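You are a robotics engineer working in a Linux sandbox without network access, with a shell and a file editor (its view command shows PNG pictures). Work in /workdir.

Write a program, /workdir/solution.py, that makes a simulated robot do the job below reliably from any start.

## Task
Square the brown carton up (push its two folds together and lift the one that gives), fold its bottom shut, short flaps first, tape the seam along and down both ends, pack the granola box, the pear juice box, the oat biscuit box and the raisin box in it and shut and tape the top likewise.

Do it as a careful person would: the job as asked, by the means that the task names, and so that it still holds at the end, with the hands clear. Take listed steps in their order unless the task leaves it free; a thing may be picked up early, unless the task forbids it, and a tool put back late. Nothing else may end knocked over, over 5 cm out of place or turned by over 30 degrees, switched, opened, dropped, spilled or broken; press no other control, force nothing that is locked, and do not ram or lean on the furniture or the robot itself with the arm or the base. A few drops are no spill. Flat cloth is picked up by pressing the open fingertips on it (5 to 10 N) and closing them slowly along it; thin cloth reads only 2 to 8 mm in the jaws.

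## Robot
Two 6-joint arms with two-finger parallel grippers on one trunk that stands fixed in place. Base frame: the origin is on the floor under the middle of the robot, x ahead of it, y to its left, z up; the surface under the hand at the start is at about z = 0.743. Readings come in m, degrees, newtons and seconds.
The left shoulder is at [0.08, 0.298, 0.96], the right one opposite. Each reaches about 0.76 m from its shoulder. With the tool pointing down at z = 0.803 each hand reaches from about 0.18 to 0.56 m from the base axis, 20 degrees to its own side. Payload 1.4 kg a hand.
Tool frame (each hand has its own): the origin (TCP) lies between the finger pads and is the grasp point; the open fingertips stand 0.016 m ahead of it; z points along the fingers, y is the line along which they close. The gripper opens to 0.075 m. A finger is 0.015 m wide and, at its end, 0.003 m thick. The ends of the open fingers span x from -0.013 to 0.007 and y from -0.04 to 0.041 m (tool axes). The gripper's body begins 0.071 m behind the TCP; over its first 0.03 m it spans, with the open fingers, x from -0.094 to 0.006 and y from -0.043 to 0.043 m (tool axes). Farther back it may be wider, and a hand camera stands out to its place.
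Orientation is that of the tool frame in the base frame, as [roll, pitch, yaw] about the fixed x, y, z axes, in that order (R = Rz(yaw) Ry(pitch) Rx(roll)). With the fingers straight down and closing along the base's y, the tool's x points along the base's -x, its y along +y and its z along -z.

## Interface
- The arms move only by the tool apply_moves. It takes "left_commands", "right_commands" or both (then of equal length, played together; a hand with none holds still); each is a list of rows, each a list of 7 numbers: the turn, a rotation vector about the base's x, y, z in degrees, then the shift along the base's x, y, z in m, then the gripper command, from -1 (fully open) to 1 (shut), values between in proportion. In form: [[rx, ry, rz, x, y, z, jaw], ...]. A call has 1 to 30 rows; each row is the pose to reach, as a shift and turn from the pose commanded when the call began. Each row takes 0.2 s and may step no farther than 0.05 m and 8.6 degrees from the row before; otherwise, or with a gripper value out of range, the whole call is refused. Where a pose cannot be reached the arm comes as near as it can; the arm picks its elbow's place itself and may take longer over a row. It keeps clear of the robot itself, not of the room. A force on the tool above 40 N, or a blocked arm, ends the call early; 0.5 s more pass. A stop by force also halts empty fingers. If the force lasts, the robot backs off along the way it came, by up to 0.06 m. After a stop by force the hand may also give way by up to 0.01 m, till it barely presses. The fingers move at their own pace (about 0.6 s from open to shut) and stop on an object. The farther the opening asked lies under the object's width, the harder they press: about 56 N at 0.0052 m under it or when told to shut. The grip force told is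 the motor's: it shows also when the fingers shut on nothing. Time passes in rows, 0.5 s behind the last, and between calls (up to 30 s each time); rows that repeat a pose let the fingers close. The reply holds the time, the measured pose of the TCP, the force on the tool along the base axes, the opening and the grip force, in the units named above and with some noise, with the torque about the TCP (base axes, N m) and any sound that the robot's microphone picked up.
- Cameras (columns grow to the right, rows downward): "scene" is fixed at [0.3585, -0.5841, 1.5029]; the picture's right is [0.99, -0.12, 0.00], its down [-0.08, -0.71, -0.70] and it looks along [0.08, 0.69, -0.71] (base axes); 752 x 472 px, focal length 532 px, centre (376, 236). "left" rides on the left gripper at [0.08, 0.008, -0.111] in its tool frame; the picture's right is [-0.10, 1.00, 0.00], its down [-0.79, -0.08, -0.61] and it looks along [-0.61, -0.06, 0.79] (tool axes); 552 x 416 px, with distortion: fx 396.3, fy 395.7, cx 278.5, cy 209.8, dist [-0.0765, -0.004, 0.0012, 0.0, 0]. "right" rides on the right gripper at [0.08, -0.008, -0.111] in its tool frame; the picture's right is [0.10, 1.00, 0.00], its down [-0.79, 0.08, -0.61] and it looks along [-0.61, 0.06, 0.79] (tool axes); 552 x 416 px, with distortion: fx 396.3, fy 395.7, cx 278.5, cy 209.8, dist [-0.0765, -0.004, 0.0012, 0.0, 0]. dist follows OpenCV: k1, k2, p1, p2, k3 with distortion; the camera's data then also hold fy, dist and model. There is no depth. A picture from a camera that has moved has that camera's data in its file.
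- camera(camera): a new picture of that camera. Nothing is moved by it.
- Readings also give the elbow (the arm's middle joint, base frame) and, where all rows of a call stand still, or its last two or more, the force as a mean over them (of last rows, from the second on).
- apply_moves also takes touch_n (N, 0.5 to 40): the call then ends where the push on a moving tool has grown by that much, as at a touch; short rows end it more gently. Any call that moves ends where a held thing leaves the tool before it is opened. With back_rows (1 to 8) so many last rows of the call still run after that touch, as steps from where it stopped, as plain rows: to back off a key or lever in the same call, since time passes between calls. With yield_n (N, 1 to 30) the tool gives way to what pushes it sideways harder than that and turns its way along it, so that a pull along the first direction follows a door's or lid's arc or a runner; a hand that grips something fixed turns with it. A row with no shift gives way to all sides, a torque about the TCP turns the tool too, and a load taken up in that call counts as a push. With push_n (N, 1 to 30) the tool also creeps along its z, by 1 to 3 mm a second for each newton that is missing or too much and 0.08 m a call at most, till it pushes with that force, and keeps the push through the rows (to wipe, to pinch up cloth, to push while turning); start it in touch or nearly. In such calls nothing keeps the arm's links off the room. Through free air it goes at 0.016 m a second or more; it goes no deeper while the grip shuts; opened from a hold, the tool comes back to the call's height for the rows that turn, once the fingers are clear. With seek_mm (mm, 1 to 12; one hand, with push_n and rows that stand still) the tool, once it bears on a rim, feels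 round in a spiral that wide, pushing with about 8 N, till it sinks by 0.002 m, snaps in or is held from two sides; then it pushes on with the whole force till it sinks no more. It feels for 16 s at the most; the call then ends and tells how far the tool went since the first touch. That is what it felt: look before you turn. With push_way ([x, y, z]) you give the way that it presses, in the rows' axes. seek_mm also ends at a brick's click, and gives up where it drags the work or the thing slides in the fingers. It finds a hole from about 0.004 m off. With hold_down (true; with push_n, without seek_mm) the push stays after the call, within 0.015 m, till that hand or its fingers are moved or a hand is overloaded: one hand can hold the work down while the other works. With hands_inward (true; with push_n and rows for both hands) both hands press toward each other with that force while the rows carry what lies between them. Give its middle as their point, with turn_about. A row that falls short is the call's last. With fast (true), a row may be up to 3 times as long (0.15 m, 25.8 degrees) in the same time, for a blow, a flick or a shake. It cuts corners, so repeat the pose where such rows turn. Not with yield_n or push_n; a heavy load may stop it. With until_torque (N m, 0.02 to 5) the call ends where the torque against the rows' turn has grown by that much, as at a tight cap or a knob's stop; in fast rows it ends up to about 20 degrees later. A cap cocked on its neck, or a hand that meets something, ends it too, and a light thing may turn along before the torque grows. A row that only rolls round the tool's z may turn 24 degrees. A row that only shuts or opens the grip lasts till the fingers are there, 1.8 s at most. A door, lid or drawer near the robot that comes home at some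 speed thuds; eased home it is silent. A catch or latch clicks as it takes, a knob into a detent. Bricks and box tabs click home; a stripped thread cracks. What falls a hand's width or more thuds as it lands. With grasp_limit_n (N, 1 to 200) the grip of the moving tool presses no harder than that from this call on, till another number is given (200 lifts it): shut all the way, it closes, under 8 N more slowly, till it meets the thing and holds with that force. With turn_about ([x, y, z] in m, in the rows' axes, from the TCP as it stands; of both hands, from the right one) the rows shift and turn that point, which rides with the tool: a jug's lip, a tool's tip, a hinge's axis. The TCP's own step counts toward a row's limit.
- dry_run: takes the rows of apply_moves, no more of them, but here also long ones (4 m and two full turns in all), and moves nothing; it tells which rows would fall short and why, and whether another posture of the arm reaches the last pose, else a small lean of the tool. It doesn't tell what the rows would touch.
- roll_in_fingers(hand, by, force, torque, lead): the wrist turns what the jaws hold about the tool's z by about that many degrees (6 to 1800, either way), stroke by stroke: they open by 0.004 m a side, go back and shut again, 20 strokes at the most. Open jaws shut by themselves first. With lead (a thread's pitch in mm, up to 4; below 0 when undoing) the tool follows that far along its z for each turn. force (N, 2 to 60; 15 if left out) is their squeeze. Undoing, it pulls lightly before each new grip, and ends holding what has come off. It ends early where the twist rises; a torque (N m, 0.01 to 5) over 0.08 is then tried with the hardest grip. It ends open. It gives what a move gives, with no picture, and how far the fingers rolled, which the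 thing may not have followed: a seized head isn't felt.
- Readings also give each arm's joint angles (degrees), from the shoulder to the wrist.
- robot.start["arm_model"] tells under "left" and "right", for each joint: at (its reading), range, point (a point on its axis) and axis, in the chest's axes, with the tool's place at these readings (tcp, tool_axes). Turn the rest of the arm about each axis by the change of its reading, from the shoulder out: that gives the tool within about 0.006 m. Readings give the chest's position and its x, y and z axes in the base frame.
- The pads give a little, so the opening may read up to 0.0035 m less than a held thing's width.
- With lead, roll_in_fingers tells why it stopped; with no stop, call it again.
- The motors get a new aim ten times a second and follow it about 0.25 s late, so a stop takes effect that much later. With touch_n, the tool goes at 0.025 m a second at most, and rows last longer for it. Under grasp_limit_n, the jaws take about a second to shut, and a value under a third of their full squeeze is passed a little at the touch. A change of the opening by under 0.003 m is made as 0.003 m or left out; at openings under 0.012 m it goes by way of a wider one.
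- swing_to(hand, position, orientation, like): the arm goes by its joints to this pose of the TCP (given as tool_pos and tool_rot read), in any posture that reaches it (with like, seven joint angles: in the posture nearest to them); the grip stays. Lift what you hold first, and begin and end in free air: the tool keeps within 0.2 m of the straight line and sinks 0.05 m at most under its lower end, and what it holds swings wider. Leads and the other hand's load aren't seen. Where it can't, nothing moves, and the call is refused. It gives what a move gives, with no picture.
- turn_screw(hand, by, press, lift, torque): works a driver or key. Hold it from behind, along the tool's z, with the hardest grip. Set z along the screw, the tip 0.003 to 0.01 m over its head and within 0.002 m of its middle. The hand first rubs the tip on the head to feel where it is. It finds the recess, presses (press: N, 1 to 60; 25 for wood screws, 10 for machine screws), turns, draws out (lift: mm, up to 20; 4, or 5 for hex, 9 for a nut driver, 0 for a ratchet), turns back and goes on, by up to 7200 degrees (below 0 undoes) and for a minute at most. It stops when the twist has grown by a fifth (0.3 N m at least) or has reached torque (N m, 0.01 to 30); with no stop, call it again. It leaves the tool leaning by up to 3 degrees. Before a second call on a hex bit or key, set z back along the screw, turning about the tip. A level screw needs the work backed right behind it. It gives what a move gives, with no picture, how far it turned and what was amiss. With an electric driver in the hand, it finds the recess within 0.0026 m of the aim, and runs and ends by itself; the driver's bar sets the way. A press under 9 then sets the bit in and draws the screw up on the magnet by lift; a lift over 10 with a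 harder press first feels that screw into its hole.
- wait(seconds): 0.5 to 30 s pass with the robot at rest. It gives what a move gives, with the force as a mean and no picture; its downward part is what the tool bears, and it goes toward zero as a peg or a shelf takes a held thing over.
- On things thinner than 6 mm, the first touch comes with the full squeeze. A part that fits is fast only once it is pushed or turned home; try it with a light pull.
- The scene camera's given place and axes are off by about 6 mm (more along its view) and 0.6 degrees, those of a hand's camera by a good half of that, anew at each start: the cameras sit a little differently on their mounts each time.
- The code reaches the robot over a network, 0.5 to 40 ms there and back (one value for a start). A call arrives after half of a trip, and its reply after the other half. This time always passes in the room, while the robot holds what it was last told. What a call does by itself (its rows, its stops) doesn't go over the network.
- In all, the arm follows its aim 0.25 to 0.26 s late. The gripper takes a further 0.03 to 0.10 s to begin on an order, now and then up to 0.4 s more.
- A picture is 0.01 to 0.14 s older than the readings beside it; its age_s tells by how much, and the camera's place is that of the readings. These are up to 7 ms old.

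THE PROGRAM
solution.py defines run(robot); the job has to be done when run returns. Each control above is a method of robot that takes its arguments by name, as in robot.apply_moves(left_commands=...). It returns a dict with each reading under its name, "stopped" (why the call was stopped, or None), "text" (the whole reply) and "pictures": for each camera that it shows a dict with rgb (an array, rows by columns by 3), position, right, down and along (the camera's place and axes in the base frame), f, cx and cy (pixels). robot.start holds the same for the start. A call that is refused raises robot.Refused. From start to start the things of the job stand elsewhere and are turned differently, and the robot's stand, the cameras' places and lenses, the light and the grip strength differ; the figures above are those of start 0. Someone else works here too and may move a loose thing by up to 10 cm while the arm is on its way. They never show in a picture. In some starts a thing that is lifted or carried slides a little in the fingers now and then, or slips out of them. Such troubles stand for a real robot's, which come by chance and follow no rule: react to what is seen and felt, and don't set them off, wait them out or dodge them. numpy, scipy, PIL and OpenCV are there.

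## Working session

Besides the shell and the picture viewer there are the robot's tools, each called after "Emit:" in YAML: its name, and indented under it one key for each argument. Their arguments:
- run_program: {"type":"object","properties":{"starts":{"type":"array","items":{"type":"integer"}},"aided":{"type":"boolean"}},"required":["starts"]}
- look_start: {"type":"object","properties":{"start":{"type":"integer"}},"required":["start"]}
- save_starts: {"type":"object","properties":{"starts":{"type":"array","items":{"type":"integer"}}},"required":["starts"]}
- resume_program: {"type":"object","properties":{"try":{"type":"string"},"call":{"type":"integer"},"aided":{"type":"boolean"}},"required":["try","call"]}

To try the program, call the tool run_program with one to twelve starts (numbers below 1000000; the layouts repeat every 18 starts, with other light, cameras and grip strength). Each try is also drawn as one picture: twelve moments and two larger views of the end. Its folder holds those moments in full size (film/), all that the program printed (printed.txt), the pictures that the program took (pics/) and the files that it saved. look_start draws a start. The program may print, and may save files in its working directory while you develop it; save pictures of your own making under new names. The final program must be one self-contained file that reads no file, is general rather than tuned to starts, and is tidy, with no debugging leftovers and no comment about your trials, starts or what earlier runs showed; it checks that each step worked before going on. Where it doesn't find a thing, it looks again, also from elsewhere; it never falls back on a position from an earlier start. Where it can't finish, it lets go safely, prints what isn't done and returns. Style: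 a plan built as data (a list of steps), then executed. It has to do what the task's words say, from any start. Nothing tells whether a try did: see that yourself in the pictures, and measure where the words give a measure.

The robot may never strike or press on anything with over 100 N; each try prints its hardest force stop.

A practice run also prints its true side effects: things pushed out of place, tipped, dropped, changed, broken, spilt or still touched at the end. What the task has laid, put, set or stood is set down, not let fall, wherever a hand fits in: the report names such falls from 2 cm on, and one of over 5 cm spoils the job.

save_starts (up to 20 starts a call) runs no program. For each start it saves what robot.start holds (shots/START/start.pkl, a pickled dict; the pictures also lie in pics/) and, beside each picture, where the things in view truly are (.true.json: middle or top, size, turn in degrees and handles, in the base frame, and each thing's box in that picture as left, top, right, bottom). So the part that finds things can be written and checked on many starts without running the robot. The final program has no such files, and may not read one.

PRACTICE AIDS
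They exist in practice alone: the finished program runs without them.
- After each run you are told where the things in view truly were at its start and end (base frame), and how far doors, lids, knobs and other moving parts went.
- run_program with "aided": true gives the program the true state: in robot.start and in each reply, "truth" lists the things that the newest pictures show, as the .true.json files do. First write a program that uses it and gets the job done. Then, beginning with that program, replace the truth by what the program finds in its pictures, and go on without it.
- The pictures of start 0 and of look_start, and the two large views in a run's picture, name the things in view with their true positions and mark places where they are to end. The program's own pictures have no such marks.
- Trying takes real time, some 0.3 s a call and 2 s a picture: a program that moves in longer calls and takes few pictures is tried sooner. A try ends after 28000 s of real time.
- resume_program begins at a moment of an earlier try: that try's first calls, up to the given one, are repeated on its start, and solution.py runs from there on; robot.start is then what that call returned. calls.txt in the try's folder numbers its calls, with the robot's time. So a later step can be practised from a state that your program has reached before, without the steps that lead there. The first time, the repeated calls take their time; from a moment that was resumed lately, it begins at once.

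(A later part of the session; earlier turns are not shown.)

```bash
cd /workdir && ls && wc -l src/*.py
```

```text
crop.py
dev
ed.py
lay.py
lg.sh
mk.py
mont.py
old
out.sh
pics
pv.py
runs
sc.py
shots
show.sh
solution.py
src
src_pre_cal
start0
sum.py
v
   118 src/a_geometry.py
   397 src/b_arm.py
   199 src/c_view.py
   276 src/d_things.py
   110 src/e_carton.py
   148 src/f_bench.py
   102 src/g_shift.py
   171 src/h_square.py
   187 src/i_fold.py
   121 src/j_handle.py
   224 src/k_tape.py
   102 src/l_boxes.py
    63 src/m_station.py
   136 src/n_pack.py
    91 src/y_plan.py
  2445 total
```

```bash
cd /workdir && cat src/m_station.py src/y_plan.py && grep -n "MAST" src/*.py
```

```text
# ---------------------------------------------------------------- making room for a piece of work

def choose_station(bench, usual, room_for, stuck):
    """Where a piece of work is best done, and a test for whether a box hinders it there.

    usual is the (x, y, yaw) that suits the arms; room_for(bench, carton) gives the room that the work has to spare;
    stuck names the boxes for which there is no other place.
    """
    carton, bare = bench.carton, bench.imagined()

    def hinders(station, spare, box, *others):
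        gaps = [distance_to(box.blocks(), carton.toward(station, k, k).outline() + 0.02 * UP).min() for k in np.linspace(0, 1, 5)]
        return (min(gaps) < min(0.02, gaps[0] - 0.002)
                or room_for(bench.imagined(box, *others), station) < min(0.8 * spare, 0.012))

    options = [(0.08 + math.hypot(x, y) + (abs(turn) + turn ** 2 / 10) / 400,
                replace(carton, place=vec(usual[0] + x, usual[1] + y, bench.z), yaw=usual[2] + turn))
               for x, y, turn in zip(*combinations(np.arange(-5, 5) * 0.03, np.arange(-5, 7) * 0.04, range(-30, 31, 10)))]
    least, best = math.inf, None
    for cost, station in [(0.0, carton)] + sorted(options, key=lambda option: option[0]):
        if cost > least or (free := bare.free_round(station) + 0.01 * (station is carton)) < 0.012:
            continue
        spare = room_for(bare, station)
        cost += 2500 * max(0.0, 0.018 - spare) ** 2 + 10 * max(0.0, 0.02 - free)
        if spare > 0 and cost < least:
            test = functools.partial(hinders, station, spare)
            cost += 100 * max(0.0, HOLDABLE - two_tip_hold(bare, [station], 90)[0]) * (station is not carton)
            cost += sum(math.inf if box.name in stuck else 0.07 for box in filter(test, bench.loose_boxes()))
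            if cost < least:
                least, best = cost, (station, test)
    if best is None:
        raise Failed('there is no place on the table for this work')
    return best


def clear_station(bench, usual, room_for, stuck=()):
    """Choose where to do a piece of work, and clear away the boxes that hinder it there.

    Boxes on the right go at once, while the carton is flat: later it would shut them off from the left hand.
    """
    def suits(box):
        return (box.place[1] > 0 or not bench.carton.flat) and not hinders(box, *staying)

    (station, hinders), staying = choose_station(bench, usual, room_for, stuck), []
    for box in sorted(bench.loose_boxes(), key=hinders):
        if not suits(box) and not move_box(bench, box.name, suits) and hinders(bench.things[box.name], *staying):
            return clear_station(bench, usual, room_for, (*stuck, box.name))
        staying.append(bench.things[box.name])
    return station


def bring_carton(bench, usual, room_for):
    """Bring the carton to where a piece of work can be done."""
    station = clear_station(bench, usual, room_for)
    for shifts in itertools.count():
        near = miss_between(bench.carton, station) < 0.03
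        if room_for(bench, bench.carton) > (0.0 if near or shifts > 3 else 0.012) and (near or shifts):
            return
        if shifts > 4:
            raise Failed('the carton does not get to where there is room')
        shift_carton(bench, station)


# ---------------------------------------------------------------- the plan

ATTEMPTS = 8


def back_off(bench, hand):
    """Draw a hand out of whatever it is at, always toward more room."""
    robot = bench.robot
    obstacles = bench.surroundings(*bench.held) + (bench.carton.blocks(solid=False) if bench.carton else [])
    aims = [robot.aim(hand).shifted(ZERO)]
    ways = unit(vec(*combinations((-1, 0, 1), (-1, 0, 1), (0.1, 1))))
    for _ in range(8):
        options = aims[-1].shifted(0.025 * ways)
        spare = robot.comfort(hand, [(options, obstacles, robot.arms[OTHER[hand]].q)])
        best = np.argmax(spare + 0.01 * ways @ (UP - options.R[:, 2]) - (robot.arms[hand].joints(options)[1] < 0))
        if robot.arms[hand].joints(options[best])[1] < 0:
            break
        aims.append(options[best])
        if spare[best] > 0.055:
            break
    robot.relax(hand)
    robot.move(step=0.012, **{hand: aims})


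def recover(bench):
    """After a mishap: draw back, put down what is still held, and find what has moved."""
    for hand, arm in bench.robot.arms.items():
        if not arm.weight and 0.001 < bench.robot.opening(hand) < 0.045:
            bench.robot.grip(**{hand: bench.robot.opening(hand) + 0.03})
        back_off(bench, hand)
    for name, (hand, grasp) in list(bench.held.items()):
        if sits_in_jaws(bench, hand, name):
            put_down(bench, hand, grasp, bench.things[name])
        else:
            let_go(bench, name)
            bench.search(name)
    if bench.carton:
        unsure = [name for name, angle in bench.carton.flaps.items() if angle < 75 and not bench.carton.tip]
        bench.look(guesses=[bench.carton, bench.carton.sprung()], flaps=unsure)


def look_round(bench):
    bench.survey()


def clear_hands(bench):
    bench.robot.travel(bench.obstacles(), FULL_OPENING, **{hand: bench.resting(hand) for hand in SIDE})


PLAN = [('look the table over', look_round),
        ('square the carton up', square_up),
        ('stand it up, bottom uppermost', stand_up),
        ('fold the short bottom flaps', fold_short_flaps),
        ('fold the long bottom flaps', fold_long_flaps),
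        ('tape the bottom', tape_seam),
        ('turn the carton over', turn_over),
        *(('pack a box', pack_a_box) for _ in BOXES),
        ('fold the short top flaps', fold_short_flaps),
        ('fold the long top flaps', fold_long_flaps),
        ('tape the top', tape_seam),
        ('put the tape gun back', put_gun_back),
        ('draw the hands clear', clear_hands)]


def works(bench, what, action):
    try:
        action(bench)
    except (Failed, ValueError, bench.robot.api.Refused) as mishap:
        print(f'{what}: {mishap}')
        return False
    return True


def carry_out(bench, what, action):
    for _ in range(ATTEMPTS):
        if works(bench, what, action):
            return True
        if not any(works(bench, 'recover', recover) for _ in range(3)):
            break
    return False


def run(robot):
    bench = Bench(robot)
    for i, step in enumerate(PLAN):
        if not carry_out(bench, *step):
            works(bench, *PLAN[-1])
            print('Not done:', '; '.join(what for what, _ in PLAN[i:-1]))
            return
src/b_arm.py:18:MAST = Block(vec(-0.025, 0, 1.2), np.eye(3), vec(0.085, 0.075, 0.8))
src/b_arm.py:333:        gaps = [block.distance(centres) - radii + leeway * (touching and block.touchable) for block in [trunk, MAST, *obstacles]]
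```

```bash
cd /workdir && cat src/b_arm.py
```

```text
# ---------------------------------------------------------------- the arms

SIDE = {'left': 1.0, 'right': -1.0}
OTHER = {'left': 'right', 'right': 'left'}
ARM_BASE = {hand: vec(0.06, 0.3 * side, 0.96) for hand, side in SIDE.items()}
UPPER_ARM, FOREARM, FOREARM_BEND, WRIST = 0.264, 0.2523, 13.76, 0.074
WRIST_TO_TCP = vec(0.044, 0, 0.1665)
Q_MIN, Q_MAX = vec(-148, -88, 20, -88, -88, -118), vec(173, 118, 175, 88, 88, 118)
SWEEP = vec(8, 7, 6, 4, 3, 2) / 1000               # about how far the hand goes per degree of a joint
TRUED = vec(0, 32, 124, 24, 0, 0)                  # the posture in which the TCP lies where it is read
SAG = vec(0, 0.7, 0.4, 0, 0, 0)                    # how far the arm's weight takes the joints past their readings
STIFFNESS = vec(80, 80, 80, 10, 10, 10)            # N m per radian
FULL_OPENING = 0.075
TIP = vec(-0.003, 0, 0.016)                        # between the fingertips, in the tool frame
CAMERA = vec(0.08, 0, -0.111)
TRUNK = Block(vec(-0.05, 0, 0.766), np.eye(3), vec(0.422, 0.866, 0.222))
MAST = Block(vec(-0.025, 0, 1.2), np.eye(3), vec(0.085, 0.075, 0.8))


def joint_places(hand, q):
    """Shoulder, elbow, both wrist joints and the tool's axes for joint angles q."""
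    azimuth, lift, bend, flex, yaw, roll = np.moveaxis(q, -1, 0)
    pitch = lift + bend + flex
    pitches = vec(90, lift, lift + bend - FOREARM_BEND, pitch)[..., None]
    links = (sin(pitches) * direction(azimuth)[..., None, :] + cos(pitches) * UP)
    places = ARM_BASE[hand] + np.cumsum(links * [[0.02], [UPPER_ARM], [FOREARM], [WRIST]], axis=-2)
    return *np.moveaxis(places, -2, 0), Rz(azimuth) @ Ry(pitch) @ Rx(yaw) @ Rz(roll)


def forward(hand, q):
    *_, knuckle, R = joint_places(hand, q)
    return knuckle + R @ WRIST_TO_TCP, R


def inverse(hand, p, R):
    """Joint angles for a tool pose, and by how much the arm could stretch farther."""
    c = p - R @ WRIST_TO_TCP - ARM_BASE[hand]
    azimuth = heading(c)
    M = Rz(-azimuth) @ R
    yaw = -np.degrees(np.arcsin(np.clip(M[..., 1, 2], -1, 1)))
    pitch = (angle_of(M[..., 2, 2], M[..., 0, 2]) + 30) % 360 - 30
    out, up = norm(c * LEVEL) - 0.02 - WRIST * sin(pitch), c[..., 2] - WRIST * cos(pitch)
    span = np.hypot(out, up)
    bend = np.degrees(np.arccos(np.clip((span ** 2 - UPPER_ARM ** 2 - FOREARM ** 2) / (2 * UPPER_ARM * FOREARM), -1, 1)))
    shoulder = angle_of(up, out) - angle_of(UPPER_ARM + FOREARM * cos(bend), FOREARM * sin(bend))
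    elbow = bend + FOREARM_BEND
    q = vec(azimuth, shoulder, elbow, pitch - shoulder - elbow, yaw, angle_of(M[..., 1, 1], M[..., 1, 0]))
    return q, UPPER_ARM + FOREARM - span


def truing(offsets):
    """The shift with which the robot makes up for the offsets of an arm's joints."""
    return np.subtract(*forward('left', np.array([TRUED - offsets, TRUED]))[0])


def misreading(hand, q, offsets):
    """By how much real joint angles q exceed those that are read; an outstretched arm cannot make all of the shift."""
    p, R = forward(hand, q)
    change = 100 * (inverse(hand, p + truing(offsets) / 100, R)[0] - q)
    return offsets + change / np.maximum(np.abs(change).max(axis=-1, keepdims=True) / 12, 1)


def really(hand, read, offsets):
    """The real joint angles, from those that are read."""
    q = read
    for _ in range(6):
        q = read + misreading(hand, q, offsets)
    return q


def lean_for(hand, q, force, point):
    """How far the soft joints must be aimed past q to exert a force at a point of the tool."""
    shoulder, elbow, wrist, knuckle, R = joint_places(hand, q)
    at = knuckle + R @ (WRIST_TO_TCP + point)
    across = Rz(q[0])[:, 1]
    axes = np.array([UP, across, across, across, R @ Rz(-q[5])[:, 0], R[:, 2]])
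    places = np.array([ARM_BASE[hand], shoulder, elbow, wrist, knuckle, knuckle])
    return np.degrees(np.cross(axes, at - places) @ force / STIFFNESS)


def friction(q):
    """The degrees by which each joint trails; the shoulder trails more as the arm reaches out."""
    return vec(0.35, 0.88 + 0.95 * sin(q[1]), 0.95, 0.75, 0.6, 0.5)


def hand_balls(opening):
    """Balls that cover the hand and its camera: x, y, z in the tool frame, radius, and leeway for touching."""
    half = opening / 2
    paired = np.array([(-0.003, half + 0.001, 0.009, 0.007, 0.03), (-0.010, half + 0.003, -0.012, 0.012, 0.014),
                       (-0.020, 0.7 * half + 0.008, -0.038, 0.020, 0.007),
                       (-0.016, 0.021, -0.082, 0.024, 0), (-0.071, 0.021, -0.086, 0.024, 0)])
    single = [(-0.044, 0, -0.125, 0.036, 0), (0.082, 0, -0.122, 0.027, 0), (0.03, 0, -0.13, 0.014, 0)]
    return np.vstack([paired, paired * (1, -1, 1, 1, 1), single])


@dataclass
class Aim:
    """Where a point of the tool is to be, how the tool is turned and what force it exerts there."""
    p: np.ndarray
    R: np.ndarray
    force: np.ndarray = field(default_factory=ZERO.copy)
    point: np.ndarray = field(default_factory=TIP.copy)

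    @property
    def tcp(self):
        return self.p - self.R @ self.point

    def __getitem__(self, index):
        return replace(self, p=self.p[index] if self.p.ndim > 1 else self.p,
                       R=self.R[index] if self.R.ndim > 2 else self.R)

    def shifted(self, by, force=ZERO):
        return replace(self, p=self.p + by, force=force)

    def toward(self, goal, share):
        start = self.tcp + self.R @ goal.point
        return Aim(start + (goal.p - start) * share, from_rotvec(to_rotvec(goal.R @ self.R.T) * share) @ self.R,
                   self.force + (goal.force - self.force) * share, goal.point)

    def rows_to(self, goal, step, turn):
        shift, angle = norm(goal.p - self.tcp - self.R @ goal.point), norm(to_rotvec(goal.R @ self.R.T))
        return max(1, math.ceil(max(shift / step, angle / turn, norm(goal.force - self.force) / 4) - 1e-6))


class Arm:
    """What is known of one arm: its aim, its last command and what it carries."""

    def __init__(self, hand):
        self.hand = hand
        self.opening = FULL_OPENING
        self.offsets = np.zeros(6)                 # of the joints, from their readings
        self.aim = self.q = self.command = self.drag = self.trim = None
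        self.weight = self.weight_at = self.load_balls = None
        self.carry()

    def start_from(self, p, R):
        self.q = really(self.hand, inverse(self.hand, p, R)[0], self.offsets)
        self.command, self.aim = Aim(p, R, point=ZERO), self.aim_at(self.q)
        self.drag, self.trim = np.zeros(6), np.zeros(6)

    def carry(self, weight=0.0, weight_at=ZERO, balls=()):
        self.weight, self.weight_at, self.load_balls = weight, weight_at, np.reshape(balls, (-1, 5))

    def balls(self, q, opening=None):
        """Centres, radii and leeways of the balls that cover the hand, its load and, last, the arm's links."""
        tool = np.vstack([hand_balls(self.opening if opening is None else opening), self.load_balls])
        shoulder, elbow, wrist, knuckle, R = joint_places(self.hand, q)
        motor = knuckle - 0.068 * (R @ Rz(-q[..., 5]))[..., 0]
        links = [motor, knuckle, *(wrist + (elbow - wrist) * k for k in (0, 0.25, 0.5, 0.75, 1)),
                 *(elbow + (shoulder - elbow) * k for k in (0.3, 0.6))]
        on_tool = knuckle[..., None, :] + (tool[:, :3] + WRIST_TO_TCP) @ np.swapaxes(R, -1, -2)
        return (np.concatenate([on_tool, np.stack(links, axis=-2)], axis=-2),
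                np.r_[tool[:, 3], 0.04, 0.04, 0.045, 0.04, 0.04, 0.052, 0.07, 0.045, 0.045], np.r_[tool[:, 4], np.zeros(9)])

    def joints(self, aim):
        """Joint angles for an aim, and how many degrees they stay inside their range."""
        q, stretch = inverse(self.hand, aim.tcp, aim.R)
        read = q - misreading(self.hand, q, self.offsets)
        return q, np.minimum(np.minimum(read - Q_MIN, Q_MAX - read).min(axis=-1), 600 * stretch)

    def aim_at(self, q):
        return Aim(*forward(self.hand, q), point=ZERO)

    def solve(self, aim):
        """Joint angles for an aim; at the end of the arm's reach the tool may lean a little."""
        def miss(angles):
            got = self.aim_at(angles)
            return np.r_[(got.p + got.R @ aim.point - aim.p) / 0.004, to_rotvec(got.R @ aim.R.T) / 15]

        q, slack = self.joints(aim)
        if slack < 2:
            error = misreading(self.hand, q, self.offsets) * (1, 1, 0, 1, 1, 1)
            low, high = Q_MIN + error + vec(2, 2, 12, 2, 2, 2), Q_MAX + error - 2
            q = optimize.least_squares(miss, np.clip(q, low + 0.01, high - 0.01), bounds=(low, high), max_nfev=20).x
            if norm(miss(q)) > 1:
                raise Failed(f'the {self.hand} hand cannot reach {aim.p.round(3)}')
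        return q

    def commands(self, path, joints):
        """Poses to command so that the soft, sticky joints follow a path of aims."""
        result = []
        read = joints - misreading(self.hand, np.array(joints), self.offsets)
        for aim, q, motors, ahead in zip(path, joints, read, joints[1:] + joints[-1:]):
            self.drag = np.clip(self.drag + 6 * (q - self.q), -friction(q), friction(q))
            self.aim, self.q = aim, q
            lean = lean_for(self.hand, q, aim.force, aim.point) + lean_for(self.hand, q, self.weight * UP, self.weight_at)
            lead = (ahead - q) * (0, 0, 0, 0.6, 0.6, 0.6)
            target = np.clip(motors + self.drag + self.trim + lean + lead, Q_MIN + 1, Q_MAX - 1)
            result.append(Aim(*forward(self.hand, target), point=ZERO))
        return result


class Robot:
    """Moves both arms along lines, with forces, and round obstacles."""

    def __init__(self, api):
        self.api = api
        self.reply = api.start
        self.heard = ''
        self.random = np.random.default_rng(0)
        self.arms = {hand: Arm(hand) for hand in SIDE}
        for hand, arm in self.arms.items():
            arm.start_from(*self.reading(hand))

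    def reading(self, hand):
        R = Rotation.from_euler('xyz', self.reply[hand + '_tool_rot'], degrees=True).as_matrix()
        return vec(*self.reply[hand + '_tool_pos']), R

    def posture(self, hand):
        """The joint angles that an arm has got to."""
        return really(hand, inverse(hand, *self.reading(hand))[0], self.arms[hand].offsets)

    def place(self, hand):
        """Where the aimed point of a tool has got to."""
        p, R = forward(hand, self.posture(hand))
        return p + R @ self.aim(hand).point

    def aim(self, hand):
        return self.arms[hand].aim

    def opening(self, hand):
        return self.reply[hand + '_opening']

    def picture(self, camera):
        return self.api.camera(camera=camera)['pictures'][camera]

    def play(self, paths, rest=1, **options):
        """Follow one aim a row with each hand in paths."""
        count = max(map(len, paths.values())) + rest
        paths = {hand: path + path[-1:] * (count - len(path)) for hand, path in paths.items()}
        joints = {hand: [self.arms[hand].solve(aim) for aim in path] for hand, path in paths.items()}
        ahead = {hand: self.arms[hand].commands(paths[hand], joints[hand]) for hand in paths}
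        for _ in range(count + 2):
            marks, rows = {hand: [self.arms[hand].command] + ahead[hand] for hand in paths}, {hand: [] for hand in paths}
            for i in range(max(map(len, ahead.values()))):
                parts = max(m[i].rows_to(m[i + 1], 0.048, 8.4) for m in marks.values())
                for hand, m in marks.items():
                    rows[hand] += [m[i].toward(m[i + 1], (k + 1) / parts) for k in range(parts)]
            played = self.send({hand: rows[hand][:30] for hand in paths}, options)
            ahead = {hand: rows[hand][played:] for hand in paths}
            if not any(ahead.values()):
                return
        self.halt('they do not get on')

    def send(self, rows, options):
        """One call to the robot; gives how many rows were played.

        It does no harm where a call ends because a row falls a little short or a flap slips from between the jaws.
        """
        call = {}
        for hand, poses in rows.items():
            origin, jaw = self.arms[hand].command, 1 - 2 * self.arms[hand].opening / FULL_OPENING
            call[hand + '_commands'] = [np.r_[to_rotvec(pose.R @ origin.R.T), pose.p - origin.p, jaw].tolist() for pose in poses]
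        self.reply = self.api.apply_moves(**call, **options)
        text, stopped = self.reply['text'], self.reply['stopped']
        self.heard += ''.join(line for line in text.splitlines() if 'heard' in line)
        slipped = re.search(r'row (\d+) \((\w+) hand\): the held thing left', stopped or '')
        short = re.search(r'out of reach.*?row (\d+).*?short by ([\d.]+) m', text)
        if stopped and (not slipped or self.arms[slipped[2]].weight) or short and float(short[2]) > 0.035:
            self.halt(stopped or 'a pose is out of reach')
        played = int((slipped or short)[1]) if slipped or short else max(map(len, rows.values()))
        for hand, arm in self.arms.items():
            if slipped or f'{hand} hand out of reach' in text:
                arm.command = Aim(*self.stay(hand), point=ZERO)
            elif hand in rows:
                arm.command = rows[hand][played - 1]
        return played

    def halt(self, why):
        for hand, arm in self.arms.items():
            arm.start_from(*self.stay(hand))
        raise Failed(f'the arms have stopped: {why}')

    def stay(self, hand):
        """Make a hand's measured pose the commanded one, and give it."""
        pose = self.reading(hand)
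        with contextlib.suppress(self.api.Refused):
            self.reply = self.api.swing_to(hand=hand, position=self.reply[hand + '_tool_pos'], orientation=self.reply[hand + '_tool_rot'])
        return pose

    def move(self, step=0.035, turn=7.0, rest=1, touch=None, **routes):
        """Go on straight lines through one aim or a list of aims per hand; the hands keep in step."""
        routes = {hand: [self.aim(hand)] + (r if isinstance(r, list) else [r]) for hand, r in routes.items()}
        legs = max(map(len, routes.values()))
        routes = {hand: r + r[-1:] * (legs - len(r)) for hand, r in routes.items()}
        paths = {hand: [] for hand in routes}
        for i in range(legs - 1):
            count = max(r[i].rows_to(r[i + 1], step, turn) for r in routes.values())
            for hand, r in routes.items():
                paths[hand] += [r[i].toward(r[i + 1], (k + 1) / count) for k in range(count)]
        self.play(paths, rest, **{'touch_n': touch} if touch else {})

    def follow(self, stages, **pace):
        """Move through a list of stages, each with one aim per hand."""
        self.move(**pace, **{hand: [stage[hand] for stage in stages] for hand in stages[0]})

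    def grip(self, limit=200, **openings):
        for hand, opening in openings.items():
            self.arms[hand].opening = opening
        self.play({hand: [self.aim(hand)] for hand in openings}, rest=3, grasp_limit_n=limit)

    def wait(self, seconds):
        self.reply = self.api.wait(seconds=seconds)

    def stiffen(self, *hands, gain=0.6):
        """From now on, make up for part of what the joints miss of their aim."""
        for hand in hands:
            arm, most = self.arms[hand], vec(2, 2, 2, 6, 6, 3)
            miss = arm.q - self.posture(hand)
            arm.trim = np.clip(arm.trim + gain * miss * (miss * arm.drag > 0), -most, most)
            arm.drag = np.clip(arm.drag + 4 * miss, -friction(arm.q), friction(arm.q))

    def relax(self, *hands):
        for hand in hands:
            self.arms[hand].trim = np.zeros(6)

    def settle(self, *hands):
        """Bring tools that hang in free air right to their aims."""
        self.stiffen(*hands, gain=0.9)
        self.play({hand: [self.aim(hand)] for hand in hands})

    def apart(self, left, right):
        """The least distance between the arms, for joint angles of both."""
        (a, a_radii, _), (b, b_radii, _) = self.arms['left'].balls(left), self.arms['right'].balls(right)
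        return np.min(norm(a[..., None, :] - b[..., None, :, :]) - b_radii - a_radii[:, None], axis=(-1, -2))

    def room(self, hand, q, obstacles, other=None, opening=None, touching=False):
        """An arm's least distance from the obstacles, the robot's body and the other arm at angles `other`."""
        centres, radii, leeway = self.arms[hand].balls(q, opening)
        foot = Block(ARM_BASE[hand] - 0.03 * UP, np.eye(3), vec(0.13, 0.13, 0.16))
        trunk = replace(TRUNK, centre=TRUNK.centre + 0.65 * np.maximum(truing(self.arms[hand].offsets) * EX, 0))
        gaps = [block.distance(centres) - radii + leeway * (touching and block.touchable) for block in [trunk, MAST, *obstacles]]
        gap = np.minimum(np.min(gaps, axis=(0, -1)), (foot.distance(centres) - radii)[..., :-6].min(axis=-1))
        return gap if other is None else np.minimum(gap, self.apart(**{hand: q, OTHER[hand]: other}) - 0.01)

    def comfort(self, hand, stages, opening=None):
        """How much room and reach candidates have to spare; a stage is (aims, obstacles[, the other arm's angles])."""
        solved = [self.arms[hand].joints(stage[0]) for stage in stages]
        spare = np.atleast_1d(0.002 * np.min(np.broadcast_arrays(*[slack for _, slack in solved]), axis=0))
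        for (q, _), (_, *around) in zip(solved, stages):
            fit = spare > 0
            q = np.broadcast_to(q, (len(spare), 6))[fit]
            spare[fit] = np.minimum(spare[fit], self.room(hand, q, *around, opening=opening, touching=True))
        return spare

    def route(self, hand, goal, obstacles, other, clearance=0.025):
        """Joint angles that lead to the goal with room to spare, by way of up to two corners."""
        start = self.arms[hand].q
        at_start, at_goal = self.room(hand, np.array([start, goal]), obstacles, other) - 0.003

        def clear(a, b):
            q = np.linspace(a, b, int(norm((b - a) * SWEEP) / 0.015) + 2)
            needed = np.minimum(at_start + 0.1 * norm((q - start) * SWEEP), at_goal + 0.1 * norm((q - goal) * SWEEP))
            return np.all(self.room(hand, q, obstacles, other) >= np.minimum(needed, clearance))

        if clear(start, goal):
            return [start, goal]
        scatter = self.random.normal(0, (0.6, 0.6, 0.7, 1, 1, 1), (1200, 6)) * np.linspace(8, 70, 1200)[:, None]
        corners = np.clip(start + (goal - start) * self.random.uniform(size=(1200, 1)) + scatter,
                          Q_MIN + (50, 30, 18, 4, 4, 4), Q_MAX - (80, 20, 14, 4, 4, 4))
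        from_start, from_goal = [], [goal]
        for q in corners[self.room(hand, corners, obstacles, other) > clearance]:
            if clear(start, q):
                from_start.append(q)
                for corner in from_goal[:8]:
                    if clear(q, corner):
                        return [start, q, corner, goal]
            elif clear(q, goal):
                from_goal.append(q)
                for corner in from_start[:8]:
                    if clear(corner, q):
                        return [start, corner, q, goal]
        if clearance < 0.01:
            raise Failed(f'the {hand} arm finds no free way')
        return self.route(hand, goal, obstacles, other, clearance - 0.01)

    def travel(self, obstacles, opening=None, pace=1.0, **goals):
        """Go to aims through free air: both hands at once where they stay apart, else one after the other."""
        ends, ways = {hand: arm.q for hand, arm in self.arms.items()}, {}
        solved = {hand: self.arms[hand].solve(goal) for hand, goal in goals.items()}
        for hand in sorted(goals, key=lambda hand: self.apart(**{**ends, hand: solved[hand]}) < 0.02):
            arm = self.arms[hand]
            final = arm.opening if opening is None else opening
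            arm.opening, ends[hand] = max(arm.opening, final), solved[hand]
            corners = self.route(hand, ends[hand], obstacles, ends[OTHER[hand]])
            arm.opening = final
            counts = np.ceil(np.max(np.abs(np.diff(corners, axis=0)) / (5, 6, 7, 7, 7, 8), axis=1) / pace).astype(int)
            ways[hand] = np.vstack([np.linspace(a, b, n, endpoint=False) for a, b, n in zip(corners, corners[1:], counts)]
                                   + [ends[hand]])
        self.relax(*goals)
        rows = np.arange(max(map(len, ways.values())))
        at_once = len(ways) < 2 or self.apart(**{h: q[np.minimum(rows, len(q) - 1)] for h, q in ways.items()}).min() > 0.04
        paths = {hand: [self.arms[hand].aim_at(q) for q in way[1:-1]] + [goals[hand]] for hand, way in ways.items()}
        for group in [paths] if at_once else [{hand: path} for hand, path in paths.items()]:
            self.play(group)
```

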